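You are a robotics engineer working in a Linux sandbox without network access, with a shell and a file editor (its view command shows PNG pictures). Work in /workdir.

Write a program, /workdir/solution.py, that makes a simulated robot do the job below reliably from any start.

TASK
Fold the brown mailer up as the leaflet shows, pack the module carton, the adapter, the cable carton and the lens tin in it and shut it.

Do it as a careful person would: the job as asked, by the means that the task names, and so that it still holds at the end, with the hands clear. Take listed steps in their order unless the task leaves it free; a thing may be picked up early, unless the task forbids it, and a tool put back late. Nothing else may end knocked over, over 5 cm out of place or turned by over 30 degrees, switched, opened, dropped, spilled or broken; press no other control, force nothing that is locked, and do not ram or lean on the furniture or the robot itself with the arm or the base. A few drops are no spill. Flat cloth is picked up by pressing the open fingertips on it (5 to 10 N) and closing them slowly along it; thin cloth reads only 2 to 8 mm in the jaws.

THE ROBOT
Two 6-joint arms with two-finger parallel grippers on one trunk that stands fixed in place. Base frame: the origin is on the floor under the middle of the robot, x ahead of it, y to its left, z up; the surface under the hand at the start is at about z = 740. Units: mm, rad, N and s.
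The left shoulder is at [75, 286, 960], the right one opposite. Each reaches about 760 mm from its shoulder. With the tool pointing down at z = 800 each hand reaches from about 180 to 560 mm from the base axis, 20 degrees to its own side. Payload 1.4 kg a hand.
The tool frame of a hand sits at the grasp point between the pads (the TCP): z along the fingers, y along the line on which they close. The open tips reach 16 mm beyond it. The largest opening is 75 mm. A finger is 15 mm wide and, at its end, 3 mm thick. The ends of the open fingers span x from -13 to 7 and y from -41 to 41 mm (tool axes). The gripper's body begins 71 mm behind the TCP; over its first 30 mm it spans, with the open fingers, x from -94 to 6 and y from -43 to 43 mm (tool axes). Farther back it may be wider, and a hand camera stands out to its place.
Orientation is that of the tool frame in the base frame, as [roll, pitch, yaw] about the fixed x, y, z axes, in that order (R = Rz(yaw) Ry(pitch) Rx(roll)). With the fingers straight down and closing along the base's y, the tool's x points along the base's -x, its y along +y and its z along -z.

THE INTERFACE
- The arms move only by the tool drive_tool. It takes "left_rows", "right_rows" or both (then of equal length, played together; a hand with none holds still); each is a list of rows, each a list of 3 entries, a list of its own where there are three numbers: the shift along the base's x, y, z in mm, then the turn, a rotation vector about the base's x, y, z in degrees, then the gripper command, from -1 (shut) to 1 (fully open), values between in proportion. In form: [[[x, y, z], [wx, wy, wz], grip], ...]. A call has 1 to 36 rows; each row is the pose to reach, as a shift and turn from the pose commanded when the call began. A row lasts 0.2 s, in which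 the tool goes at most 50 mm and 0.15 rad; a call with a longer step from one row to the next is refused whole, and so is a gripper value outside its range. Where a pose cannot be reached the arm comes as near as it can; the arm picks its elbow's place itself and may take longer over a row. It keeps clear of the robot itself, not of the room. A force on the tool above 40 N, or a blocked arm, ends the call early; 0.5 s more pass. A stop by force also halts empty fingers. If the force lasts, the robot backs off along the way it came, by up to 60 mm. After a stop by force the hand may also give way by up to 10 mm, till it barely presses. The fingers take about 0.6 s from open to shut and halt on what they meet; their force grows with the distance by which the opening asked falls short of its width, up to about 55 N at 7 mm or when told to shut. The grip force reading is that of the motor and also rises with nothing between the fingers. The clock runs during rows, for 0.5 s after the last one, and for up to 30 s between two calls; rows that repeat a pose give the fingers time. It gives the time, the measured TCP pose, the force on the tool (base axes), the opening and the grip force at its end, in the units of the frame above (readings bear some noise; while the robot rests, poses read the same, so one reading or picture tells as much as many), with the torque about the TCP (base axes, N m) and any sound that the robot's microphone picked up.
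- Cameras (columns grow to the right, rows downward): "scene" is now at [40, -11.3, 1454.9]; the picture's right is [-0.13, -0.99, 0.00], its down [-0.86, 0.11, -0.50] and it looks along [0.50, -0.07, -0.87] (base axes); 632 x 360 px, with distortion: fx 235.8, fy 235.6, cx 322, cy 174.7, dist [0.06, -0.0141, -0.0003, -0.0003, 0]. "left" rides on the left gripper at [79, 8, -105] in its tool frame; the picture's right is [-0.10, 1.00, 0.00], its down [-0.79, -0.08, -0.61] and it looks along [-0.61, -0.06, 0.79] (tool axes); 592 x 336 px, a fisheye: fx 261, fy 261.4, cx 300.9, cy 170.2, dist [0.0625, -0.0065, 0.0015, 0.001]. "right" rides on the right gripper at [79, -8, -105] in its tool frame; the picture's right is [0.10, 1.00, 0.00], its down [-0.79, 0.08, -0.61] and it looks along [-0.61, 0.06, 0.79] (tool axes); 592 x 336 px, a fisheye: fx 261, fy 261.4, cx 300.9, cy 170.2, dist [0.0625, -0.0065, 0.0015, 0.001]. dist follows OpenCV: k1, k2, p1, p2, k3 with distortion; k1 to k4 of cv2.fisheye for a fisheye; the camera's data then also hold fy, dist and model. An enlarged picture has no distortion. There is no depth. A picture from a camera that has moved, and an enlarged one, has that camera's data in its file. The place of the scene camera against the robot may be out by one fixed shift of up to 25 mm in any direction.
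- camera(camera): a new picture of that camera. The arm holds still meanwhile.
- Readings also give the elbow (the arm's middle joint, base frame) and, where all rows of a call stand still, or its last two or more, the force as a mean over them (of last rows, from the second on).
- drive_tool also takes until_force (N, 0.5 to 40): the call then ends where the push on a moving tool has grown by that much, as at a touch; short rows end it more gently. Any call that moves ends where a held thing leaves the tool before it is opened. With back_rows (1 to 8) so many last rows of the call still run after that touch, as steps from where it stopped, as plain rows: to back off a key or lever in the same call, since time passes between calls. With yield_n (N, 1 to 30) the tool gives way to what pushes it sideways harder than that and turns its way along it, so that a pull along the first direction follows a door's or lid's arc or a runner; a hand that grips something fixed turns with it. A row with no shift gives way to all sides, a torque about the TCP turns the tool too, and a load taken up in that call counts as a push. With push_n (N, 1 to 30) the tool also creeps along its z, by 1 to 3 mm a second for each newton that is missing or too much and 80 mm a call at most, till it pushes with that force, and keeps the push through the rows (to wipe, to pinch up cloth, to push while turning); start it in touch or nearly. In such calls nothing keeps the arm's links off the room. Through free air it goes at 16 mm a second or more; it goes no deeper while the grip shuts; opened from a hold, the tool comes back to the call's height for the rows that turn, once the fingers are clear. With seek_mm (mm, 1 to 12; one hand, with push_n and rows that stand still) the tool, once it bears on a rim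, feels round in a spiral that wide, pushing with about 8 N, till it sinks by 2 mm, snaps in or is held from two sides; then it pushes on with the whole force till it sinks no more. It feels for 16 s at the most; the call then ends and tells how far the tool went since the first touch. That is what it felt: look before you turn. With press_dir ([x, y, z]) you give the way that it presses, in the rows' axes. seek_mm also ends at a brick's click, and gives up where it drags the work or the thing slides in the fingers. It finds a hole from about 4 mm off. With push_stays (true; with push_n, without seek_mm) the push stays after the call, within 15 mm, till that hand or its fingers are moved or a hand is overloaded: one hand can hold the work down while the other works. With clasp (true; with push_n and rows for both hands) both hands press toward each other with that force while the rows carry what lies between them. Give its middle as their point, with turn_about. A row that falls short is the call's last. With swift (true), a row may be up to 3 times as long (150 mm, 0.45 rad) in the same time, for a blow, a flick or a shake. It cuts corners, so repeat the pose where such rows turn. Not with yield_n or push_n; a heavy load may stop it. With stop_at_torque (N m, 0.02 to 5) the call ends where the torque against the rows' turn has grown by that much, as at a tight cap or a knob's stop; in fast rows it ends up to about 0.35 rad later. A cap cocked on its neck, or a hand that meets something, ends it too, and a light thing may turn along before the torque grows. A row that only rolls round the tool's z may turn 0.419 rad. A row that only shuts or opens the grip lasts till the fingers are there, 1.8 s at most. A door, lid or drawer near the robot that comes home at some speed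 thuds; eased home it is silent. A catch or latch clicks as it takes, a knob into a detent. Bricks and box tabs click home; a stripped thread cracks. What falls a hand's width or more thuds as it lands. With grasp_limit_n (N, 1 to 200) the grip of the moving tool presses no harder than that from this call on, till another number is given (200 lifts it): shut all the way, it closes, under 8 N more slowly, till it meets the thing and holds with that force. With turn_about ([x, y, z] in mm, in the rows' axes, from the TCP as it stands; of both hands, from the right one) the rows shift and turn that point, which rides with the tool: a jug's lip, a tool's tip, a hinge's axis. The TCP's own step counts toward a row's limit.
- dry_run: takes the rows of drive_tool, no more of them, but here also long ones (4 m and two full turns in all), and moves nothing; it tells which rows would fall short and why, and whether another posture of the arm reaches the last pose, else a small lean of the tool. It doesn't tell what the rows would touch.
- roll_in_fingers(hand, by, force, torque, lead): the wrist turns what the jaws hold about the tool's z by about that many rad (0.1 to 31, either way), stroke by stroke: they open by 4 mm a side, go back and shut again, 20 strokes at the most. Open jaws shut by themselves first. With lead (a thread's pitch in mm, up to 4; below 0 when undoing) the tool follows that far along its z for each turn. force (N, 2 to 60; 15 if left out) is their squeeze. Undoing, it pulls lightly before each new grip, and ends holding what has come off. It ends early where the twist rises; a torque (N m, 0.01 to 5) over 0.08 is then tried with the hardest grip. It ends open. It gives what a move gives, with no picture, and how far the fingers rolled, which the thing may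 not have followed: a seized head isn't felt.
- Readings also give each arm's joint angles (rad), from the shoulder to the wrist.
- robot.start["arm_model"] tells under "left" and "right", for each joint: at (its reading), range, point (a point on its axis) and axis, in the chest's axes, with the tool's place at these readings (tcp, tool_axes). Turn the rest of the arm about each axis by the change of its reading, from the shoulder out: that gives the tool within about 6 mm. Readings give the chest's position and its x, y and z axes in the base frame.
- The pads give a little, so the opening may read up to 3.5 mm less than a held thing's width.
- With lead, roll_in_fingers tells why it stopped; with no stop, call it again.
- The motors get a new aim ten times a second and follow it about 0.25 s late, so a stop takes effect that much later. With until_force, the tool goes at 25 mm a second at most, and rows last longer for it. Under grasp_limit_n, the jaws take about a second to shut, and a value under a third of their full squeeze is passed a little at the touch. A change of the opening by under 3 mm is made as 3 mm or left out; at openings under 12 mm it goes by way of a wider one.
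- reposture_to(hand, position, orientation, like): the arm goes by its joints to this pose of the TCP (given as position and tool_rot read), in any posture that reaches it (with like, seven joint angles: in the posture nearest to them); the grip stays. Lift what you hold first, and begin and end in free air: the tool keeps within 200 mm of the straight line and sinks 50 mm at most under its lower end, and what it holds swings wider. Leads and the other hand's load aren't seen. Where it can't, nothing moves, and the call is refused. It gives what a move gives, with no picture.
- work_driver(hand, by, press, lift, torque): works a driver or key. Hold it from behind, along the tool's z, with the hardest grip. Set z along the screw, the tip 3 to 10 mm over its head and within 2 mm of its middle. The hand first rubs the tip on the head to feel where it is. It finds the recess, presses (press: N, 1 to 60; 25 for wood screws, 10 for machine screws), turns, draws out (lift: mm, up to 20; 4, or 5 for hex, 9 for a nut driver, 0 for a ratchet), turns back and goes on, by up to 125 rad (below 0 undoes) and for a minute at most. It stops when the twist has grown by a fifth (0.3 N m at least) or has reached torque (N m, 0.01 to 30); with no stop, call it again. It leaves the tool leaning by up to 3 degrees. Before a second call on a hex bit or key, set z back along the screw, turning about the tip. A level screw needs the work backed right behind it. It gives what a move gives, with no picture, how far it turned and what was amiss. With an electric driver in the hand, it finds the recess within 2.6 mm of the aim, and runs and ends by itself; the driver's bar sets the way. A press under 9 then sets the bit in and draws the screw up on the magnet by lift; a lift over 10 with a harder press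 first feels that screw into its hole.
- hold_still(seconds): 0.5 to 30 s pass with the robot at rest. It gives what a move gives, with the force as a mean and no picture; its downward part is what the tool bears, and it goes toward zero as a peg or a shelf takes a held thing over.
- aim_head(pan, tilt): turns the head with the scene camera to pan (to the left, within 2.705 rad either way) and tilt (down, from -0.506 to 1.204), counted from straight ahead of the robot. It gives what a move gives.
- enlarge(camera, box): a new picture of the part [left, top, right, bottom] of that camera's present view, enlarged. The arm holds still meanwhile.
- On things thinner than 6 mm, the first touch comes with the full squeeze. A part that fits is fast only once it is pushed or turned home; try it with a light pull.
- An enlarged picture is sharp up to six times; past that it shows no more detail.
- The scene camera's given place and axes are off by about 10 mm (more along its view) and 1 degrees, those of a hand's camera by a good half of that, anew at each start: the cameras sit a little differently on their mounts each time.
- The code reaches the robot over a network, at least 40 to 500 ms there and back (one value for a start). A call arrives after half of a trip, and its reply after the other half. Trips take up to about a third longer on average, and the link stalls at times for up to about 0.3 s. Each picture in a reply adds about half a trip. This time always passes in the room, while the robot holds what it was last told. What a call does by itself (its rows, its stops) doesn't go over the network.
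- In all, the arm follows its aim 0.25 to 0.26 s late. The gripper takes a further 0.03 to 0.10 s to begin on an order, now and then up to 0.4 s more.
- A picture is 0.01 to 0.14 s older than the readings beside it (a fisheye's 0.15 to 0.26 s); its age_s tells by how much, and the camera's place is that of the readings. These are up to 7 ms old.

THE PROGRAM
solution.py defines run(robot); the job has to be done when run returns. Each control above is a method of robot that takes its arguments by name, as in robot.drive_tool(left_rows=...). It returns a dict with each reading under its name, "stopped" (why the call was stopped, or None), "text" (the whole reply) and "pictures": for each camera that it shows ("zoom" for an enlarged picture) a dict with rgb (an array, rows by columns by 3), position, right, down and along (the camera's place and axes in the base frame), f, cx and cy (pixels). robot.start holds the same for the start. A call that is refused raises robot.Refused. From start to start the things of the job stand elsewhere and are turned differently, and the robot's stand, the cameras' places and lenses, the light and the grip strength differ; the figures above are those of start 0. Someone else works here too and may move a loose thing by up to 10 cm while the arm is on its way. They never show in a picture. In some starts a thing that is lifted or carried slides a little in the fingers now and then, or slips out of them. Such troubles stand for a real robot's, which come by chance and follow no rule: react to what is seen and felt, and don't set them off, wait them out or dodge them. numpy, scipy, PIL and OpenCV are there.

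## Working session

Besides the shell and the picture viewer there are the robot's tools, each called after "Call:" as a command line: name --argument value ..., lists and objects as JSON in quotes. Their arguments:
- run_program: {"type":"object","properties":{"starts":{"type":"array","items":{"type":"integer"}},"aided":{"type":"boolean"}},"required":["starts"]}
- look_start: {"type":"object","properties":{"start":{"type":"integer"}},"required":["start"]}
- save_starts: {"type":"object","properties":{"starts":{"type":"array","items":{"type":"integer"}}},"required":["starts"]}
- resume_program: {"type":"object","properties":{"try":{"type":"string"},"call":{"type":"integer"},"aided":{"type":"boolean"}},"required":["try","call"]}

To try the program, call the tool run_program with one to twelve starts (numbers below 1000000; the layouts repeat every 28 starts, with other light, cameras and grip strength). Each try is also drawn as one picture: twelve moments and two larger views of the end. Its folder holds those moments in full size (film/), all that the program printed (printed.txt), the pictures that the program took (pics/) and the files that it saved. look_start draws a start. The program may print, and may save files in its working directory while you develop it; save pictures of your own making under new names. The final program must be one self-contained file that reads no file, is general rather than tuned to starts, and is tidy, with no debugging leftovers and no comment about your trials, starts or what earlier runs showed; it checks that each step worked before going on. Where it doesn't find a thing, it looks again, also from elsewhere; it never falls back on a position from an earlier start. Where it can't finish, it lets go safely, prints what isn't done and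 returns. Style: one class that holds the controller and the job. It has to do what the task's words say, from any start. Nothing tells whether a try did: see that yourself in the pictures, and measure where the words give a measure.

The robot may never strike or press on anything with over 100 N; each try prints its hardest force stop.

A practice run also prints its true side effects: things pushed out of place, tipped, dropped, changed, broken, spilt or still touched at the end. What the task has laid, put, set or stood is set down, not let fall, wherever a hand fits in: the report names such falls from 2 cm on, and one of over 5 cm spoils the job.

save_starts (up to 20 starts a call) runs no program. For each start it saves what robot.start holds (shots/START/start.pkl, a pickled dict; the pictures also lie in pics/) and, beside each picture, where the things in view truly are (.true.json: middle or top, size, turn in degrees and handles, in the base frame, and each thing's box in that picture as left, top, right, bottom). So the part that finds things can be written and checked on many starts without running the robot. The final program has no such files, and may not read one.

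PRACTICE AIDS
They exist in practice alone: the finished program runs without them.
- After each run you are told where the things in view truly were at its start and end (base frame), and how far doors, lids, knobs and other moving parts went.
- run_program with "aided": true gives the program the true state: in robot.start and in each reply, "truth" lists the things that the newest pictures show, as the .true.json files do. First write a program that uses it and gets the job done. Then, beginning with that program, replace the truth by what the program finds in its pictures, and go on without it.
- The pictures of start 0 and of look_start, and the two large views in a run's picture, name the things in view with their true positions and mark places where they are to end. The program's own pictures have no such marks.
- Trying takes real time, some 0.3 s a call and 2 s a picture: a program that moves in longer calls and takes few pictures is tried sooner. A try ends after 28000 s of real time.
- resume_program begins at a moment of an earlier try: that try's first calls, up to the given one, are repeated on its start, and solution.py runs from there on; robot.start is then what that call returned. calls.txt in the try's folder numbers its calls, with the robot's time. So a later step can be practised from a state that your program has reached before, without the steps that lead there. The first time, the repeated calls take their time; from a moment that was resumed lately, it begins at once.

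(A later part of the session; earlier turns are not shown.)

```bash
cd /workdir && cat src/dev.py build.py fake.py && cat x.py
```

```text
    def note(self, *a):
        print(f"[{self.robot.n}]", *[np.round(x, 2).tolist() if isinstance(x, (np.ndarray, float, np.floating)) else x for x in a])

    def mark(self, name):
        import pickle
        d = {k: v for k, v in self.__dict__.items() if k != 'robot'}
        d['reading'] = {k: v for k, v in d['reading'].items() if k != 'pictures'}
        d['arms'] = {h: tuple(a) for h, a in d['arms'].items()}
        d['scene'] = tuple(d['scene']._replace(rgb=d['scene'].rgb * 0))
        pickle.dump((self.robot.n, d), open(f'mark_{name}.pkl', 'wb'))
        print('MARK', name, 'call', self.robot.n, 'clock', self.reading.get('clock'))

    def state(self, **k):
        pass

    def tell(self, label='', hands=HANDS, pic=False):
        if pic: self.snap()
        shown = self.__dict__.setdefault('shown', {})
        s = ' '.join(f"{k}={v:.0f}" for k, v in sorted(self.robot.fresh.items()) if abs(v - shown.get(k, 0)) > 1.4 or (not hands and abs(v) > 1.4))
        shown.update({k: v for k, v in self.robot.fresh.items() if f'{k}=' in s})
        m = [x for x in self.robot.truth or [] if x['name'] == 'brown mailer']
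        b = f" box{[int(c) for c in m[0]['centre']]} {m[0]['yaw']:.0f} t{m[0]['tilt']}" if m else ''
        if b != shown.get('box'): s += b; shown['box'] = b
        for h in hands:
            B = invert(self.box)
            s += f" | {h[0]} at{np.round(carry(B, self.actual(h)[:3, 3])).astype(int).tolist()} err{np.round(B[:3,:3] @ (self.actual(h)[:3, 3] - self.goal(h)[:3, 3])).astype(int).tolist()} F{np.round(B[:3,:3] @ self.reading[h + '_force']).astype(int).tolist()}"
        print(f"[{self.robot.n}] {label}: {s}".replace(', ', ','))

    def snap(self):
        return self.zoom(carry(self.box, [(-230, -130, 0), (230, -130, 0), (-150, 200, 60), (150, 200, 60)]))


class Proxy:
    def __init__(self, robot, n=0):
        self._r, self.n, self.start, self.Refused, self.truth, self.log = robot, n, robot.start, robot.Refused, robot.start.get('truth'), []
        self.known, self.fresh = {}, {}
    def __getattr__(self, name):
        f = getattr(self._r, name)
        def call(**k):
            self.n += 1
            r = f(**k)
            self.truth = r.get('truth', self.truth)
            if 'truth' in r:
                self.fresh = {short(x['name']): x['now'] for x in r['truth'] if 'now' in x}; self.known.update(self.fresh)
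            self.log.append((self.n, name, k, {a: b for a, b in r.items() if a != 'pictures'}))
            if r.get('stopped') and 'left the tool' not in str(r['stopped']): print(f'[{self.n}] STOP', str(r['stopped'])[:90])
            for line in r['text'].split('\n'):
                if any(w in line.lower() for w in ('sound', 'click', 'thud', 'heard', 'crack')): print(f'[{self.n}] SOUND', line)
            return r
        return call


def run(robot):
    import pickle, base64, zlib, traceback, time
    t0 = time.time()
    if STATE:
        n, d = pickle.loads(zlib.decompress(base64.b64decode(STATE)))
        p = Packer.__new__(Packer); p.__dict__.update(d); p.robot = Proxy(robot, n)
        p.arms = {h: Arm(*a) for h, a in p.arms.items()}; p.scene = View(*p.scene); p.__dict__.setdefault('bias', {h: np.zeros(6) for h in HANDS})
    else:
        p = Packer(Proxy(robot))
    try:
        experiment(p)
    except Exception:
        print('\n'.join(l[:160] for l in traceback.format_exc().splitlines() if 'File' in l or not l.startswith(' '))[-700:])
    pickle.dump(p.robot.log, open('log.pkl', 'wb'))
    print('real time', round(time.time() - t0), 'cpu', round(time.process_time()))


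def mkst(p):
    def st(R, at, push=None, off=(0, 0, 0), **k):
        B = p.box
        if push is not None: k['push'] = B[:3, :3] @ np.array(push, float)
        return dict(pose=B @ pose(R, np.array(at, float) - R @ np.array(off, float)), **k)
    return st

def ang(p, name):
    return p.robot.fresh.get(name, float('nan'))

def short(name):
    name = name.replace('brown mailer ', '')
    for a, b in [('left ', 'l'), ('right ', 'r'), ('lid wing', 'W'), ('wall top', 'T'), ('outer wall', 'O'), ('inner wall', 'I'), ('front ear', 'fe'), ('back ear', 'be'), ('front wall', 'F'), ('back wall', 'B'), ('tuck flap', 'K'), ('lid', 'L')]:
        name = name.replace(a, b)
    return name

def refit(p):
    p.park(); v = p.snap(); cam = locate_camera(v, p.box)
    if cam:
        b = v.pose @ invert(cam[0]) @ p.box; p.box = pose(rot_z(heading(b)), (*b[:2, 3], p.table + 1.5))
    p.note('box', cam is not None, p.box[:3, 3], heading(p.box))
"""build.py EXPERIMENT [RUN MARK]: dev solution.py (and core.py for offline use)"""
import sys,glob,base64,zlib,pickle
src=''.join(open(f).read() for f in sorted(glob.glob('/workdir/src/[a-z]_*.py')))+open('/workdir/src/dev.py').read()
open('/workdir/core.py','w').write(src+'\nSTATE=None\n')
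if len(sys.argv)>1:
    st=None
    if len(sys.argv)>3:
        d=glob.glob(f'/workdir/runs/{int(sys.argv[2]):03d}_*')[0]; raw=open(f'{d}/mark_{sys.argv[3]}.pkl','rb').read()
        st=base64.b64encode(zlib.compress(raw)).decode(); print('resume',d,'call',pickle.loads(raw)[0])
    open('/workdir/solution.py','w').write(src+'\n\n'+open(sys.argv[1]).read()+f'\nSTATE={st!r}\n')
"""offline check of solution.py: a perfect robot that only follows its commands.
fake.py [v] [pic:i,j,k]  The experiment may call p.state(F=90,...) to tell the card's angles."""
import sys,runpy,pickle,base64,zlib,numpy as np,os
sys.path.insert(0,'/workdir'); import g3
os.chdir('/workdir/tmp')
g=runpy.run_path('/workdir/solution.py')
n,d=pickle.loads(zlib.decompress(base64.b64decode(g['STATE'])))
P=g['Packer']; p=P.__new__(P); p.__dict__.update(d); p.arms={h:g['Arm'](*a) for h,a in p.arms.items()}
p.__dict__.setdefault('bias',{h:np.zeros(6) for h in g3.HANDS})
class R:
    n=0; truth=[]; known={}
    def hold_still(s,**k): return p.reading
p.robot=R(); frames=[]; A={}
def S(): return {h:(p.goal(h),p.grip[h],p.wanted[h]+p.offset[h]) for h in g3.HANDS}
def send(steps):
    asked={h:[st[h] for st in steps] for h in steps[0]}
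    for h,rows in asked.items():
        p.sent[h],p.grip[h]=rows[-1]
        q=np.zeros(7); q[g['JOINTS']]=p.wanted[h]; p.reading[h+'_joint angles']=q
    frames.append((S(),dict(A),p.box.copy())); cmd={h:(p.sent[h],p.grip[h],g['inverse'](p.arms[h],p.sent[h],p.wanted[h],0)) for h in g3.HANDS}; gap=g3.hands_gap(cmd); bg=min(g3.body_gap(h,*v) for h,v in cmd.items())
    if 'v' in sys.argv or gap<20 or bg<15: print(len(frames)-1,*[f"{h[0]}{len(r)} {np.round(p.wanted[h],1)}" for h,r in asked.items()],g3.report(*frames[-1],lim=2),f'cmd {gap:.0f} body {bg:.0f}')
p.send=send; p.tell=p.mark=p.snap=p.look=lambda *a,**k:None
p.state=lambda **k:A.update(k)
G=g['experiment'].__globals__; G['refit']=lambda p:p.park(); G['ang']=lambda p,n:float(A.get(n,0.))
try: g['experiment'](p); print('ok',len(frames))
finally:
    for a in sys.argv:
        if a.startswith('pic:'): g3.show([frames[int(i)] for i in a[4:].split(',')])
def steady(p,h):
    R=tilt(h,20,27); s=SIDE[h]
    p.move(**{h:[p.at(R,(s*70,-30,120),grip=-1),p.at(R,(s*22,-5,70))]}); p.hold(h,R,(s*22,-5),14)
def ears(p,h):
    s=SIDE[h]; n=h[0]
    ear=Crease(np.array([s*95,56.5,11]),(s,0,0),(0,-1,0))
    p.move(**{h:[p.at(tilt(h,48,5),(s*190,80,70),grip=-1),p.at(tilt(h,48,0),(s*175,92,25)),p.at(tilt(h,48,0),(s*136,90,12))]})
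    for e,r,o,a,b,c in [(-10,41,5,48,0,0),(20,41,5,48,0,0),(55,40,4,46,12,0),(90,39,3,45,28,0),(120,39,4,35,38,20),(143,39,5,25,42,20),(154,39,5,22,42,20)]:
        along,normal=swung(ear,e); p.state(**{n+'be':max(e,-9)})
        p.move(speed=9,**{h:[p.at(tilt(h,a,b,c),ear.origin+r*along-(o+1.5)*normal,push=(0.8 if e<130 else 1.5)*normal)]})
    p.robot.hold_still(seconds=3); p.state(**{n+'be':80})
    p.move(speed=15,**{h:[p.at(tilt(h,30,35,10),(s*72,2,25),push=(0,0,0)),p.at(tilt(h,30,30,10),(s*85,-10,75))]}); p.tell('be',[])
    ear=Crease(np.array([s*95,-56.5,11]),(s,0,0),(0,1,0))
    p.move(**{h:[p.at(tilt(h,40,20,90),(s*140,-88,80)),p.at(tilt(h,44,20,90),(s*136,-86,12))]})
    for e,r,o,b in [(-10,41,3,20),(20,41,3,20),(55,40,4,15),(90,39,4,8),(120,39,4,2),(150,39,4,0)]:
        along,normal=swung(ear,e); p.state(**{n+'fe':max(e,-9)})
        p.move(speed=9,**{h:[p.at(tilt(h,45,b,90),ear.origin+r*along-(o+1.5)*normal,push=0.8*normal)]})
    p.robot.hold_still(seconds=3)
    p.state(**{n+'fe':85}); p.move(speed=12,**{h:[p.at(tilt(h,35,5,90),(s*70,-14,35),push=(0,0,0)),p.at(tilt(h,35,10,90),(s*85,-14,85))]}); p.tell('fe',[])
def nudges(p,h):
    s=SIDE[h]; R=tilt(h,25,10,90)
    p.move(**{h:[p.at(R,(s*75,-88,85),grip=-1),p.at(R,(s*70,-82,42))]})
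    p.state(F=90); p.move(speed=6,**{h:[p.at(R,(s*70,-60,42),push=(0,1.5,0))]})
    p.move(speed=12,**{h:[p.at(R,(s*70,-80,42),push=(0,0,0)),p.at(R,(s*100,-80,90))]})
    R=lean(40,s*90)
    p.move(**{h:[p.at(tilt(h,35,10,30),(s*190,0,80)),p.at(R,(s*180,100,45)),p.at(R,(s*80,95,42))]})
    p.state(B=90); p.move(speed=6,**{h:[p.at(R,(s*70,66,42),push=(0,-1.5,0))]})
    p.move(speed=12,**{h:[p.at(R,(s*80,92,42),push=(0,0,0))]}); p.move(**{h:[p.at(R,(s*190,95,50))]}); p.tell('left B',[])
def aside(p,h):
    s=SIDE[h]; p.let_go(h,75); p.move(**{h:[p.at(tilt(h,30,15),(s*190,-20,110))]})
def edge_fold(p,h,crease,radius,degrees,N,f,back,first=7):
    out=np.array(crease.out,float); R=tilt(h,-1,-2,-2); edge=crease.origin+(radius+3)*out-(0,0,1)
    def st(a,share=1):
        along,normal=swung(crease,a)
        return p.at(tilt(h,-1,-2,np.interp(a,(50,100),(-2,-62))),crease.origin+radius*along+3*np.cos(np.radians(min(a,90)))*out,push=share*(f*min(1,0.15+a/45)*normal-np.interp(a,(20,50),(first,N))*along))
    for attempt in range(3):
        p.move(**{h:[p.at(R,edge+11*out+(0,0,45),grip=-1,push=(0,0,0)),p.at(R,edge+11*out+(0,0,10))]})
        p.move(speed=4,**{h:[p.at(R,edge+11*out,push=(0,0,-2.5)),p.at(R,edge,push=-2*out-(0,0,2.5)),p.at(R,edge,push=-(first+1)*out-(0,0,1.5))]}); p.tell('edge',[h])
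        p.move(speed=7,**{h:[st(a) for a in (12,25,38,50)]}); arm=p.where(h)-crease.origin; r=np.hypot(arm@out,arm[2]); p.tell(f'start r={r:.1f}',[h])
        if r>radius-9: break
    for part in np.array_split(np.linspace(50,degrees,7)[1:],2):
        p.move(speed=7,**{h:[st(a) for a in part]}); p.tell(f'arc {part[-1]:.0f}',[h])
    p.robot.hold_still(seconds=3)
    p.move(speed=10,**{h:[st(a,k) for a,k in zip(np.linspace(degrees,back,4)[1:],(0.8,0.6,0.3))]})
    p.move(speed=12,**{h:[p.at(R,crease.origin+(radius+25)*swung(crease,back)[0],push=(0,0,0))]}); p.tell('off',[])
def roll(p,h):
    s=SIDE[h]; n=h[0]; out=np.array([s,0,0]); V=-26
    O=Crease(np.array([s*98.2,V,0]),out,(0,0,1))
    def on(o,t,r,off=0): return O.origin+58*swung(O,o)[0]+r*swung(O,o+t)[0]-off*swung(O,o+t)[1]
    edge_fold(p,h,Crease(np.array([s*156.2,-30,0]),out,(0,0,1)),64.5,128,5.5,1.8,75); p.mark('creased'+n)
    p.state(**{n+'T':65}); R=tilt(h,22,18)
    p.move(speed=12,**{h:[p.at(R,on(0,68,80),grip=0.2),p.at(R,on(0,68,38))]}); 
    p.move(speed=8,**{h:[dict(grip=-1,rows=4),dict(rows=2)]}); p.tell(f'pinch {p.reading[h+"_finger_gap"]}',[h])
    if p.robot.truth and p.reading[h+"_finger_gap"]<1: raise Trouble('missed')
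    for o,t in [(15,78),(40,88),(72,98)]:
        p.state(**{n+'O':o,n+'T':t-o}); p.move(speed=8,**{h:[p.at(tilt(h,90-t,20),on(o,t-o,38),push=1.5*swung(O,o)[1])]})
    p.tell('carry',[h]); p.robot.hold_still(seconds=2)
    p.state(**{n+'O':38,n+'T':56}); p.move(speed=12,**{h:[p.at(tilt(h,0,20),on(45,50,40),push=(0,0,0)),dict(grip=0.3,rows=3),p.at(tilt(h,10,20),(s*140,V,122))]})
    def cage(u,w,a,gap,push=(0,0,0),**k):
        R=tilt(h,a,18); g=gap/38-1; return p.at(R,(s*u,V,w),pad_tip(R,g,out),np.multiply(push,(s,1,1)),grip=g,**k)
    p.move(speed=20,**{h:[cage(215,95,35,48),cage(200,38,44,48)]})
    for u,w,a,gap,f,d,o,t,i in [(160,36,44,48,0.7,0,48,72,0),(125,39,44,48,1.2,0,60,80,0),(102,47,40,48,1.4,0,87,63,0),(101.5,35,30,48,1.2,1,88,88,3),(101,26,12,40,1,1.5,88,90,42),(101,14,3,38,0.5,2.5,88,90,52),(101,5,-2,36,0,3,90,90,60),(101,4,-3,27,0,1.5,90,90,70),(101,4,-3,19,0,1,90,80,90),(101,4,-3,13,0,1,90,80,95),(102.5,14,-8,13,0,-1,90,90,90),(102.5,2,-8,13,0,3,90,90,90)]:
        p.state(**{n+'O':o,n+'T':t,n+'I':i}); p.move(speed=6,**{h:[cage(u,w,a,gap,(-f,0,-d),rows=3),dict(rows=1)]}); w in(47,2) and p.tell(f'cage {u} {w} {p.reading[h+"_finger_gap"]}',[h])
    p.move(speed=12,**{h:[dict(grip=-0.4,rows=3,push=(0,0,0)),p.at(tilt(h,0,18),(s*94.7,V,80))]}); p.tell('rolled',[]); p.mark('rolled'+n)
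    R=tilt(h,5,15)
    p.move(speed=12,**{h:[p.at(R,(s*93,-10,80),grip=-1)]}); p.move(speed=5,**{h:[p.at(R,(s*93,-10,60)),dict(push=(0,0,-10))]}); p.tell('seat',[h])
    p.let_go(h,25); p.tell('seated',[])
def wing(p,h):
    s=SIDE[h]; n=h[0]; c=Crease(np.array([s*87.3,56,108]),(s,0,0),(0,-1,0))
    p.move(**{h:[p.at(tilt(h,50,5),(s*200,30,120),grip=-1),p.at(tilt(h,55,-2),(s*175,85,112)),p.at(tilt(h,55,-2),(s*125,80,108))]})
    for part in ([(0,55,-2,0,1.5),(20,55,-2,0,2.5),(50,55,2,0,2.5),(90,55,20,0,2.5)],[(130,50,45,20,2.5)],[(150,47,54,40,2.5),(172,45,58,50,2.5)],[(176,45,58,50,4)]):
        way=[]
        for e,a,b,k,f in part:
            R=tilt(h,a,b,k); way.append(p.on_arc(R,c,e,37,tip_corner(R,swung(c,e)[1]),-0.4,f))
        p.state(**{n+'W':e}); p.move(speed=8,**{h:way})
    p.robot.hold_still(seconds=3); p.state(**{n+'W':95})
    p.move(speed=12,**{h:[p.at(tilt(h,40,45,30),(s*64,0,108),push=(0,0,0)),p.at(tilt(h,40,30,10),(s*110,-25,115))]}); p.tell('wing',[])
def steady_wall(p,h):
    s=SIDE[h]; R=tilt(h,55,3); g=11/38-1; top=pad_tip(R,g,(0,0,1))
    p.move(**{h:[p.at(R,(s*135,-15,95),grip=g),p.at(R,(s*106,-8,64),top)]}); p.settle(h,2)
    p.move(speed=4,**{h:[p.at(R,(s*89,-8,64),top)]}); p.tell('beside',[h])
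    p.move(speed=4,**{h:[p.at(R,(s*89,-8,59),top,push=(0,0,-3))]}); p.tell('on',[h]); p.move(speed=6,**{h:[dict(push=p.box[:3,:3]@(-s*2,0,-14))]}); p.tell('wall',[h])
    if p.where(h,top)[2]<50: raise Trouble('off the wall')
def corner(L,K,r,off=0):
    lid=Crease(np.array([0,57.5,58.2]),(0,0,1),(0,-1,0)); along,normal=swung(lid,L+K)
    return lid.origin+109.5*swung(lid,L)[0]+r*along-off*normal,along,normal
def tuck(p,h):
    s=SIDE[h]; U=np.array([s*28,0,0])
    def at(a,L,K,r,**k): p.state(L=L,K=K); return p.at(tilt(h,0,a,90),corner(L,K,r)[0]+U,**k)
    p.move(**{h:[p.at(tilt(h,10,45,60),(s*60,-30,200),grip=0.8),at(30,2,0,64)]}); p.move(speed=12,**{h:[at(25,2,0,14)]})
    p.move(speed=8,**{h:[at(25,0,25,12,grip=-1,rows=5),dict(rows=2)]}); p.tell(f'pinch {p.reading[h+"_finger_gap"]}',[h])
    p.move(speed=10,**{h:[at(55,-3,58,12),at(85,-6,91,12)]}); p.tell('folded',[h]); p.robot.hold_still(seconds=3)
    p.move(speed=10,**{h:[at(50,4,46,12)]}); p.move(speed=12,**{h:[dict(grip=-0.3,rows=3),at(50,4,46,70)]}); p.tell('tuck',[])
def shut(p,h):
    s=SIDE[h]; U=np.array([-s*20,0,0]); R=tilt(h,0,35,0); r=32
    p.move(speed=15,**{h:[p.at(tilt(h,0,45,45),corner(5,48,60,30)[0]+U/2,grip=-1),p.at(tilt(h,0,35,0),corner(5,48,r,24)[0]+U)]})
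    for L,K,a,f,g in [(5,50,35,0,0),(15,70,38,1.5,0),(35,74,45,1.5,0),(50,76,52,1.7,0),(54,95,58,3,1),(57,112,60,4,1),(64,112,60,4,1),(72,110,60,4,1.5)]:
        pt,along,normal=corner(L,K,r,1.5); p.state(L=L,K=K); R=tilt(h,0,a,0); part=(6*np.sign(normal@R[:,0]),0,0)
        p.move(speed=7,**{h:[p.at(R,pt+U,part,push=f*normal+g*along)]}); L>10 and p.tell(f'shut {L} {K}',[h])
    p.mark('entered')
    p.move(speed=8,**{h:[p.at(R,pt+U+(0,-14,0),part,push=(0,0,0))]}); p.tell('off',[]); R=tilt(h,0,35,0)
    p.move(speed=15,**{h:[p.at(R,(0,-65,125)),p.at(R,(0,-35,120))]})
    p.state(L=90,K=90); p.move(speed=8,**{h:[p.at(R,(0,-38,62),push=(0,0,-3)),dict(push=(0,0,-7))]}); p.tell('pressed',[h]); p.robot.hold_still(seconds=5)
    p.let_go(h,50); p.tell('shut',[])
TRAY=dict(F=89,B=89,L=2,lfe=90,rfe=90,lbe=90,rbe=90,lO=90,lT=88,lI=92,rO=90,rT=88,rI=92)
def experiment(p):
    p.state(**TRAY)
    steady(p,'left'); wing(p,'right'); p.move(right=[p.at(tilt('right',30,15),(190,-20,110))]); aside(p,'left')
    R=tilt('right',12,24); p.move(right=[p.at(R,(25,-30,130),grip=-1)]); p.hold('right',R,(12,-12),14); wing(p,'left'); p.let_go('right',75); p.mark('wings')
    if p.robot.truth and min(p.robot.known['lW'],p.robot.known['rW'])<87: return
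    p.move(right=[p.at(tilt('right',10,45,60),(80,-60,170))]); steady_wall(p,'left'); tuck(p,'right'); p.mark('tuck'); shut(p,'right')
    p.let_go('left'); p.park(); p.robot.hold_still(seconds=10); p.tell('end',[],pic=True); p.mark('end')
```

```bash
cd /workdir && cat tmp/x_051.py; ls tmp runs; cat runs/052_start22/printed.txt | tail -20
```

```text
def steady(p,h):
    R=tilt(h,20,27); s=SIDE[h]
    p.move(**{h:[p.at(R,(s*70,-30,120),grip=-1),p.at(R,(s*22,-5,70))]}); p.hold(h,R,(s*22,-5),14)
def ears(p,h):
    s=SIDE[h]; n=h[0]
    ear=Crease(np.array([s*95,56.5,11]),(s,0,0),(0,-1,0))
    p.move(**{h:[p.at(tilt(h,48,5),(s*190,80,70),grip=-1),p.at(tilt(h,48,0),(s*175,92,25)),p.at(tilt(h,48,0),(s*136,90,12))]})
    for e,r,o,a,b,c in [(-10,41,5,48,0,0),(20,41,5,48,0,0),(55,40,4,46,12,0),(90,39,3,45,28,0),(120,39,4,35,38,20),(143,39,5,25,42,20),(154,39,5,22,42,20)]:
        along,normal=swung(ear,e); p.state(**{n+'be':max(e,-9)})
        p.move(speed=9,**{h:[p.at(tilt(h,a,b,c),ear.origin+r*along-(o+1.5)*normal,push=(0.8 if e<130 else 1.5)*normal)]})
    p.robot.hold_still(seconds=3); p.state(**{n+'be':80})
    p.move(speed=15,**{h:[p.at(tilt(h,30,35,10),(s*72,2,25),push=(0,0,0)),p.at(tilt(h,30,30,10),(s*85,-10,75))]}); p.tell('be',[])
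    ear=Crease(np.array([s*95,-56.5,11]),(s,0,0),(0,1,0))
    p.move(**{h:[p.at(tilt(h,40,20,90),(s*140,-88,80)),p.at(tilt(h,44,20,90),(s*136,-86,12))]})
    for e,r,o,b in [(-10,41,3,20),(20,41,3,20),(55,40,4,15),(90,39,4,8),(120,39,4,2),(150,39,4,0)]:
        along,normal=swung(ear,e); p.state(**{n+'fe':max(e,-9)})
        p.move(speed=9,**{h:[p.at(tilt(h,45,b,90),ear.origin+r*along-(o+1.5)*normal,push=0.8*normal)]})
    p.robot.hold_still(seconds=3)
    p.state(**{n+'fe':85}); p.move(speed=12,**{h:[p.at(tilt(h,35,5,90),(s*70,-14,35),push=(0,0,0)),p.at(tilt(h,35,10,90),(s*85,-14,85))]}); p.tell('fe',[])
def nudges(p,h):
    s=SIDE[h]; R=tilt(h,25,10,90)
    p.move(**{h:[p.at(R,(s*75,-88,85),grip=-1),p.at(R,(s*70,-82,42))]})
    p.state(F=90); p.move(speed=6,**{h:[p.at(R,(s*70,-60,42),push=(0,1.5,0))]})
    p.move(speed=12,**{h:[p.at(R,(s*70,-80,42),push=(0,0,0)),p.at(R,(s*100,-80,90))]})
    R=lean(40,s*90)
    p.move(**{h:[p.at(tilt(h,35,10,30),(s*190,0,80)),p.at(R,(s*180,100,45)),p.at(R,(s*80,95,42))]})
    p.state(B=90); p.move(speed=6,**{h:[p.at(R,(s*70,66,42),push=(0,-1.5,0))]})
    p.move(speed=12,**{h:[p.at(R,(s*80,92,42),push=(0,0,0))]}); p.move(**{h:[p.at(R,(s*190,95,50))]}); p.tell('left B',[])
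def aside(p,h):
    s=SIDE[h]; p.let_go(h,75); p.move(**{h:[p.at(tilt(h,30,15),(s*190,-20,110))]})
def edge_fold(p,h,crease,radius,degrees,N,f,back,first=7):
    out=np.array(crease.out,float); R=tilt(h,-1,-2,-2); edge=crease.origin+(radius+3)*out-(0,0,1)
    def st(a,share=1):
        along,normal=swung(crease,a)
        return p.at(tilt(h,-1,-2,np.interp(a,(50,100),(-2,-62))),crease.origin+radius*along+3*np.cos(np.radians(min(a,90)))*out,push=share*(f*min(1,0.15+a/45)*normal-np.interp(a,(20,50),(first,N))*along))
    for attempt in range(3):
        p.move(**{h:[p.at(R,edge+11*out+(0,0,45),grip=-1,push=(0,0,0)),p.at(R,edge+11*out+(0,0,10))]})
        p.move(speed=4,**{h:[p.at(R,edge+11*out,push=(0,0,-2.5)),p.at(R,edge,push=-2*out-(0,0,2.5)),p.at(R,edge,push=-(first+1)*out-(0,0,1.5))]}); p.tell('edge',[h])
        p.move(speed=7,**{h:[st(a) for a in (12,25,38,50)]}); arm=p.where(h)-crease.origin; r=np.hypot(arm@out,arm[2]); p.tell(f'start r={r:.1f}',[h])
        if r>radius-9: break
    for part in np.array_split(np.linspace(50,degrees,7)[1:],2):
        p.move(speed=7,**{h:[st(a) for a in part]}); p.tell(f'arc {part[-1]:.0f}',[h])
    p.robot.hold_still(seconds=3)
    p.move(speed=10,**{h:[st(a,k) for a,k in zip(np.linspace(degrees,back,4)[1:],(0.8,0.6,0.3))]})
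    p.move(speed=12,**{h:[p.at(R,crease.origin+(radius+25)*swung(crease,back)[0],push=(0,0,0))]}); p.tell('off',[])
def roll(p,h):
    s=SIDE[h]; n=h[0]; out=np.array([s,0,0]); V=-26
    O=Crease(np.array([s*98.2,V,0]),out,(0,0,1))
    def on(o,t,r,off=0): return O.origin+58*swung(O,o)[0]+r*swung(O,o+t)[0]-off*swung(O,o+t)[1]
    edge_fold(p,h,Crease(np.array([s*156.2,-30,0]),out,(0,0,1)),64.5,128,5.5,1.8,75); p.mark('creased'+n)
    p.state(**{n+'T':65}); R=tilt(h,22,18)
    p.move(speed=12,**{h:[p.at(R,on(0,68,80),grip=0.2),p.at(R,on(0,68,38))]}); 
    p.move(speed=8,**{h:[dict(grip=-1,rows=4),dict(rows=2)]}); p.tell(f'pinch {p.reading[h+"_finger_gap"]}',[h])
    if p.robot.truth and p.reading[h+"_finger_gap"]<1: raise Trouble('missed')
    for o,t in [(15,78),(40,88),(72,98)]:
        p.state(**{n+'O':o,n+'T':t-o}); p.move(speed=8,**{h:[p.at(tilt(h,90-t,20),on(o,t-o,38),push=1.5*swung(O,o)[1])]})
    p.tell('carry',[h]); p.robot.hold_still(seconds=2)
    p.state(**{n+'O':38,n+'T':56}); p.move(speed=12,**{h:[p.at(tilt(h,0,20),on(45,50,40),push=(0,0,0)),dict(grip=0.3,rows=3),p.at(tilt(h,10,20),(s*140,V,122))]})
    def cage(u,w,a,gap,push=(0,0,0),**k):
        R=tilt(h,a,18); g=gap/38-1; return p.at(R,(s*u,V,w),pad_tip(R,g,out),np.multiply(push,(s,1,1)),grip=g,**k)
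    p.move(speed=20,**{h:[cage(215,95,35,48),cage(200,38,44,48)]})
    for u,w,a,gap,f,d,o,t,i in [(160,36,44,48,0.7,0,48,72,0),(125,39,44,48,1.2,0,60,80,0),(102,47,40,48,1.4,0,87,63,0),(101.5,35,30,48,1.2,1,88,88,3),(101,26,12,40,1,1.5,88,90,42),(101,14,3,38,0.5,2.5,88,90,52),(101,5,-2,36,0,3,90,90,60),(101,4,-3,27,0,1.5,90,90,70),(101,4,-3,19,0,1,90,80,90),(101,4,-3,13,0,1,90,80,95),(102.5,14,-8,13,0,-1,90,90,90),(102.5,2,-8,13,0,3,90,90,90)]:
        p.state(**{n+'O':o,n+'T':t,n+'I':i}); p.move(speed=6,**{h:[cage(u,w,a,gap,(-f,0,-d),rows=3),dict(rows=1)]}); w in(47,2) and p.tell(f'cage {u} {w} {p.reading[h+"_finger_gap"]}',[h])
    p.move(speed=12,**{h:[dict(grip=-0.4,rows=3,push=(0,0,0)),p.at(tilt(h,0,18),(s*94.7,V,80))]}); p.tell('rolled',[]); p.mark('rolled'+n)
    R=tilt(h,5,15)
    p.move(speed=12,**{h:[p.at(R,(s*93,-10,80),grip=-1)]}); p.move(speed=5,**{h:[p.at(R,(s*93,-10,60)),dict(push=(0,0,-10))]}); p.tell('seat',[h])
    p.let_go(h,25); p.tell('seated',[])
def wing(p,h):
    s=SIDE[h]; n=h[0]; c=Crease(np.array([s*87.3,56,108]),(s,0,0),(0,-1,0))
    p.move(**{h:[p.at(tilt(h,50,5),(s*200,30,120),grip=-1),p.at(tilt(h,55,-2),(s*175,85,112)),p.at(tilt(h,55,-2),(s*125,80,108))]})
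    for part in ([(0,55,-2,0,1.5),(20,55,-2,0,2.5),(50,55,2,0,2.5),(90,55,20,0,2.5)],[(130,50,45,20,2.5)],[(150,47,54,40,2.5),(172,45,58,50,2.5)],[(176,45,58,50,4)]):
        way=[]
        for e,a,b,k,f in part:
            R=tilt(h,a,b,k); way.append(p.on_arc(R,c,e,37,tip_corner(R,swung(c,e)[1]),-0.4,f))
        p.state(**{n+'W':e}); p.move(speed=8,**{h:way})
    p.robot.hold_still(seconds=3); p.state(**{n+'W':95})
    p.move(speed=12,**{h:[p.at(tilt(h,40,45,30),(s*64,0,108),push=(0,0,0)),p.at(tilt(h,40,30,10),(s*110,-25,115))]}); p.tell('wing',[])
def steady_wall(p,h):
    s=SIDE[h]; R=tilt(h,55,3); g=11/38-1; top=pad_tip(R,g,(0,0,1))
    p.move(**{h:[p.at(R,(s*135,-15,95),grip=g),p.at(R,(s*106,-8,64),top)]}); p.settle(h,2)
    p.move(speed=4,**{h:[p.at(R,(s*89,-8,64),top)]}); p.tell('beside',[h])
    p.move(speed=4,**{h:[p.at(R,(s*89,-8,59),top,push=(0,0,-3))]}); p.tell('on',[h]); p.move(speed=6,**{h:[dict(push=p.box[:3,:3]@(-s*2,0,-14))]}); p.tell('wall',[h])
    if p.where(h,top)[2]<50: raise Trouble('off the wall')
def corner(L,K,r,off=0):
    lid=Crease(np.array([0,57.5,58.2]),(0,0,1),(0,-1,0)); along,normal=swung(lid,L+K)
    return lid.origin+109.5*swung(lid,L)[0]+r*along-off*normal,along,normal
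def tuck(p,h):
    s=SIDE[h]; U=np.array([s*28,0,0])
    def at(a,L,K,r,**k): p.state(L=L,K=K); return p.at(tilt(h,0,a,90),corner(L,K,r)[0]+U,**k)
    p.move(**{h:[p.at(tilt(h,10,45,60),(s*60,-30,200),grip=0.8),at(30,2,0,64)]}); p.move(speed=12,**{h:[at(25,2,0,14)]})
    p.move(speed=8,**{h:[at(25,0,25,12,grip=-1,rows=5),dict(rows=2)]}); p.tell(f'pinch {p.reading[h+"_finger_gap"]}',[h])
    p.move(speed=10,**{h:[at(55,-3,58,12),at(85,-6,91,12)]}); p.tell('folded',[h]); p.robot.hold_still(seconds=3)
    p.move(speed=10,**{h:[at(50,4,46,12)]}); p.move(speed=12,**{h:[dict(grip=-0.3,rows=3),at(50,4,46,70)]}); p.tell('tuck',[])
def shut(p,h):
    s=SIDE[h]; U=np.array([-s*20,0,0]); R=tilt(h,0,35,0); r=32
    p.move(speed=15,**{h:[p.at(tilt(h,0,45,45),corner(5,48,60,30)[0]+U/2,grip=-1),p.at(tilt(h,0,35,0),corner(5,48,r,24)[0]+U)]})
    for L,K,a,f,g in [(5,50,35,0,0),(15,70,38,1.5,0),(35,74,45,1.5,0),(50,76,52,1.7,0),(54,95,58,3,1),(57,112,60,4,1),(64,112,60,4,1),(72,110,60,4,1.5)]:
        pt,along,normal=corner(L,K,r,1.5); p.state(L=L,K=K); R=tilt(h,0,a,0); part=(6*np.sign(normal@R[:,0]),0,0)
        p.move(speed=7,**{h:[p.at(R,pt+U,part,push=f*normal+g*along)]}); L>10 and p.tell(f'shut {L} {K}',[h])
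    p.mark('entered')
    p.move(speed=8,**{h:[p.at(R,pt+U+(0,-14,0),part,push=(0,0,0))]}); p.tell('off',[]); R=tilt(h,0,35,0)
    p.move(speed=15,**{h:[p.at(R,(0,-65,125)),p.at(R,(0,-35,120))]})
    p.state(L=90,K=90); p.move(speed=8,**{h:[p.at(R,(0,-38,62),push=(0,0,-3)),dict(push=(0,0,-7))]}); p.tell('pressed',[h]); p.robot.hold_still(seconds=5)
    p.let_go(h,50); p.tell('shut',[])
TRAY=dict(F=89,B=89,L=2,lfe=90,rfe=90,lbe=90,rbe=90,lO=90,lT=88,lI=92,rO=90,rT=88,rI=92)
def experiment(p):
    p.state(**TRAY)
    steady(p,'left'); wing(p,'right'); p.move(right=[p.at(tilt('right',30,15),(190,-20,110))]); aside(p,'left')
    R=tilt('right',12,24); p.move(right=[p.at(R,(25,-30,130),grip=-1)]); p.hold('right',R,(12,-12),14); wing(p,'left'); p.let_go('right',75); p.mark('wings')
    if p.robot.truth and min(p.robot.known['lW'],p.robot.known['rW'])<87: return
    p.move(right=[p.at(tilt('right',10,45,60),(80,-60,170))]); steady_wall(p,'left'); tuck(p,'right'); p.mark('tuck'); shut(p,'right')
    p.let_go('left'); p.park(); p.robot.hold_still(seconds=10); p.tell('end',[],pic=True); p.mark('end')
runs:
003_start7
004_start7
005_start7
006_start4
007_start4
008_start4
009_start4
010_start4
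011_start4
012_start4
013_start4
014_start22
015_start4
016_start4
017_start4
018_start4
019_start4
020_start4
021_start4
022_start4
023_start4
024_start4
025_start4
026_start4
027_start4
028_start4
029_start4
030_start4
031_start4
032_start4
033_start4
034_start4
035_start4
036_start4
037_start4
038_start4
039_start4
040_start4
041_start4
042_start4
043_start4
044_start4
045_start4
046_start4
047_start4
048_start4
049_start4
050_start4
051_start4
052_start22
052_start4
052_start7

tmp:
a.png
an.py
b.png
fit.pkl
m1.png
mosaic.png
sym.png
x_027.py
x_029.py
x_034.py
x_040.py
x_045.py
x_051.py
real time 133 cpu 4
```

```bash
cd /workdir && awk '/^def refit/{f=1} f' runs/052_start22/solution.py | tail -n +7 | cut -c1-220; for s in 22 7 4; do cat runs/052_start$s/printed.txt | tail -5; ls runs/052_start$s | head -20; done; awk '/^def refit/{f=1} f' runs/024_start4/solution.py | tail -n +7 | grep -v ^STATE | cut -c1-260
```

```text
def experiment(p):
    import pickle
    p.park(); p.reading=p.robot.aim_head(pan=0,tilt=1.0); p.box=p.search_blank(); head=p.zoom(p.around_blank(45))
    rng=np.random.default_rng(1); out=[]; B=pose(rot_z(-90),(p.box[0,3],p.box[1,3]*0.6,p.table)); marks=blank_marks(p.box)[0]
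    def pick(h):
        s=SIDE[h]
        for _ in range(3000):
            R=tilt(h,rng.uniform(-10,60),rng.uniform(-12,75),rng.uniform(-50,110))
            G=B@pose(R,(s*rng.uniform(110,230),rng.uniform(-130,60),rng.uniform(50,200)))
            if -R[2,2]<0.25 or carry(G,[(-94,0,-66),(97,0,-122),(-44,0,-175)])[:,2].min()<p.table+55 or s*carry(invert(B)@G,[(-94,0,-66),(97,0,-122),(0,0,0)])[:,0].mean()<95 or (s*carry(invert(B)@G,[(-94,43,-66),(-94,-43
            if G[0,3]<300: continue
            v=make_view(p.robot.start['pictures'][h]); px=project(v,marks,G@p.mount[h])
            if ((px>(40,15))&(px<(550,320))).all(1).mean()<0.6: continue
            try:
                if p.solve(h,G,margin=0.15) is None: continue
                rows=p.plan({h:[dict(pose=G)]},30)[h]
            except Trouble: continue
            if min(r[0][2] for r in rows)>0.2 and max(r[0][2] for r in rows)<2.75: return G
    for i in range(32):
        p.move(**{h:[dict(pose=pick(h),grip=1),dict(rows=2)] for h in HANDS})
        for h in HANDS:
            v=p.look(h); out.append((h,p.read_angles(h),tuple(v),p.lead[h]))
    pickle.dump(dict(views=out,arms={h:tuple(a) for h,a in p.arms.items()},mount=p.mount,box=p.box,head=tuple(head),truth=[t for t in p.robot.start['truth'] if t['name'].startswith('brown')]),open('cal.pkl','wb'))

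STATE=None
real time 133 cpu 4
cal.pkl
calls.txt
film
film.png
log.pkl
pics
printed.txt
solution.py
real time 130 cpu 4
cal.pkl
calls.txt
film
film.png
log.pkl
pics
printed.txt
solution.py
real time 127 cpu 4
cal.pkl
calls.txt
film
film.png
log.pkl
pics
printed.txt
solution.py

def experiment(p):
    # floor lift and front wall
    U=68
    p.hold('left',lean(40,-100,(-1,0,0)),(-50,90),16); p.tell('hold',['left'])
    R=lean(20,0,(1,0,0)); back=Crease(np.array([U,56.5,0]),(0,-1,0),(0,0,1))
    part=p.meet_edge('right',R,0.0,(U,-113.8),(0,-1,0),3.5); p.tell('edge',['right'])
    for t,r,n,f in [(3,170,3.5,0.5),(8,170,3.5,1),(16,169,3,1.5),(30,168,2.5,1.5),(45,166,1.5,1.2),(60,160,0.5,1.2),(78,146,0.5,1.2)]:
        p.state(tilt=t,B=t); p.move(speed=5 if t<10 else 9,right=[p.on_arc(lean(min(20,90-t),0,(1,0,0)),back,t,r,part,n,f)]); p.tell(f'to {t}',['right'])
    def pinch(floor,wall,**k):
        at=back.origin+113*swung(back,floor)[0]+33*swung(back,wall)[0]
        return p.at(lean(90-wall,0,(1,0,0)),at,**k)
    p.move(speed=8,right=[pinch(77,81,grip=-1,rows=5),dict(rows=2)]); p.tell(f'pinch {p.reading["right_finger_gap"]}',['right'])
    p.robot.hold_still(seconds=3)
    p.state(tilt=55,B=55,F=20); p.move(speed=10,right=[pinch(55,70,push=(0,0,0))]); p.tell(f'down',['right'])
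    p.let_go('left',25); p.move(left=[p.at(lean(40,-90,(-1,0,0)),(-205,88,60))]); p.tell('free',['right'])
    for a,b in [(30,76),(12,83)]:
        p.state(tilt=a,B=42,F=b-a); p.move(speed=10,right=[pinch(a,b,push=(0,0,-1))]); p.tell(f'down {a}',['right'])
    p.state(tilt=0,F=90); p.move(speed=8,right=[pinch(0,90,push=(0,0,-3))]); p.tell('down',['right'])
    RL=lean(38,-85)
    p.move(left=[p.at(RL,(-205,12,85)),p.at(RL,(-60,12,80))]); p.hold("left",RL,(-50,12),14); p.tell('hold'); p.mark('upright')
    R=lean(10,0,(1,0,0)); front=Crease(np.array([U,-56.5,0]),(0,-1,0),(0,0,1)); part=pad_tip(R,0,(0,-1,0))
    p.move(speed=8,right=[p.on_arc(R,front,88,36,part,0,1,grip=0,rows=4)]); p.tell('open',['right'])
    for t,r,n,f in [(90,45,0,2.5),(105,44,0,3),(125,44,0,4),(150,44,0,5)]:
        p.state(F=t); p.move(speed=5,right=[p.on_arc(R,front,t,r,part,n,f)]); p.tell(f'to {t} felt {p.fold_felt("right",front,part):.0f}',['right'])
    print('felt',p.press_fold('right',front,152,part)); p.tell('set',[])
    p.state(F=90); p.move(speed=8,right=[p.on_arc(R,front,t,r,part) for t,r in[(125,46),(100,48),(70,55),(65,85)]]); p.tell('done',[]); p.mark('front')
    # back wall
    def back(u): return Crease(np.array([u,56.5,0]),(0,1,0),(0,0,1))
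    p.move(right=[p.at(lean(35,50),(160,-30,130),grip=-1),p.on_arc(lean(58,60),back(165),30,188)]); 
    p.let_go('left',75); p.move(left=[p.at(lean(45,-80),(-125,-15,75))]); p.hold('left',lean(45,-80),(-125,-15),14); p.tell('hold',['left']); p.mark('half')
    p.move(speed=12,right=[p.on_arc(lean(58,60),back(110),25,190),p.on_arc(lean(58,62),back(56),25,190)]); p.tell('hook',['right'])
    for t,r,u,l,b,f in [(42,188,56,58,68,0.3),(60,184,56,58,78,0.7),(85,182,56,55,90,1.2),(108,175,50,45,90,1.5),(118,110,20,35,90,2.5),(135,100,10,35,90,3),(146,75,10,35,90,4.5),(150,46,10,35,90,7)]:
        p.state(B=t+3); p.move(speed=10,right=[p.on_arc(lean(l,b),back(u),t,r,onward=f)]); p.tell(f'to {t} felt {p.fold_felt("right",back(u)):.0f}',['right'])
    print('felt',p.press_fold('right',back(10),150)); p.tell('set',[])
    p.state(B=88); p.move(speed=10,right=[p.on_arc(lean(35,90),back(u),t,r) for t,r,u in [(125,50,10),(100,60,20),(70,70,40)]]+[p.at(lean(35,80),(190,100,70))]); p.tell('done',[]); p.mark('back')
    p.let_go('left',75); p.park(); p.tell('end',[],pic=True); p.mark('walls')
```

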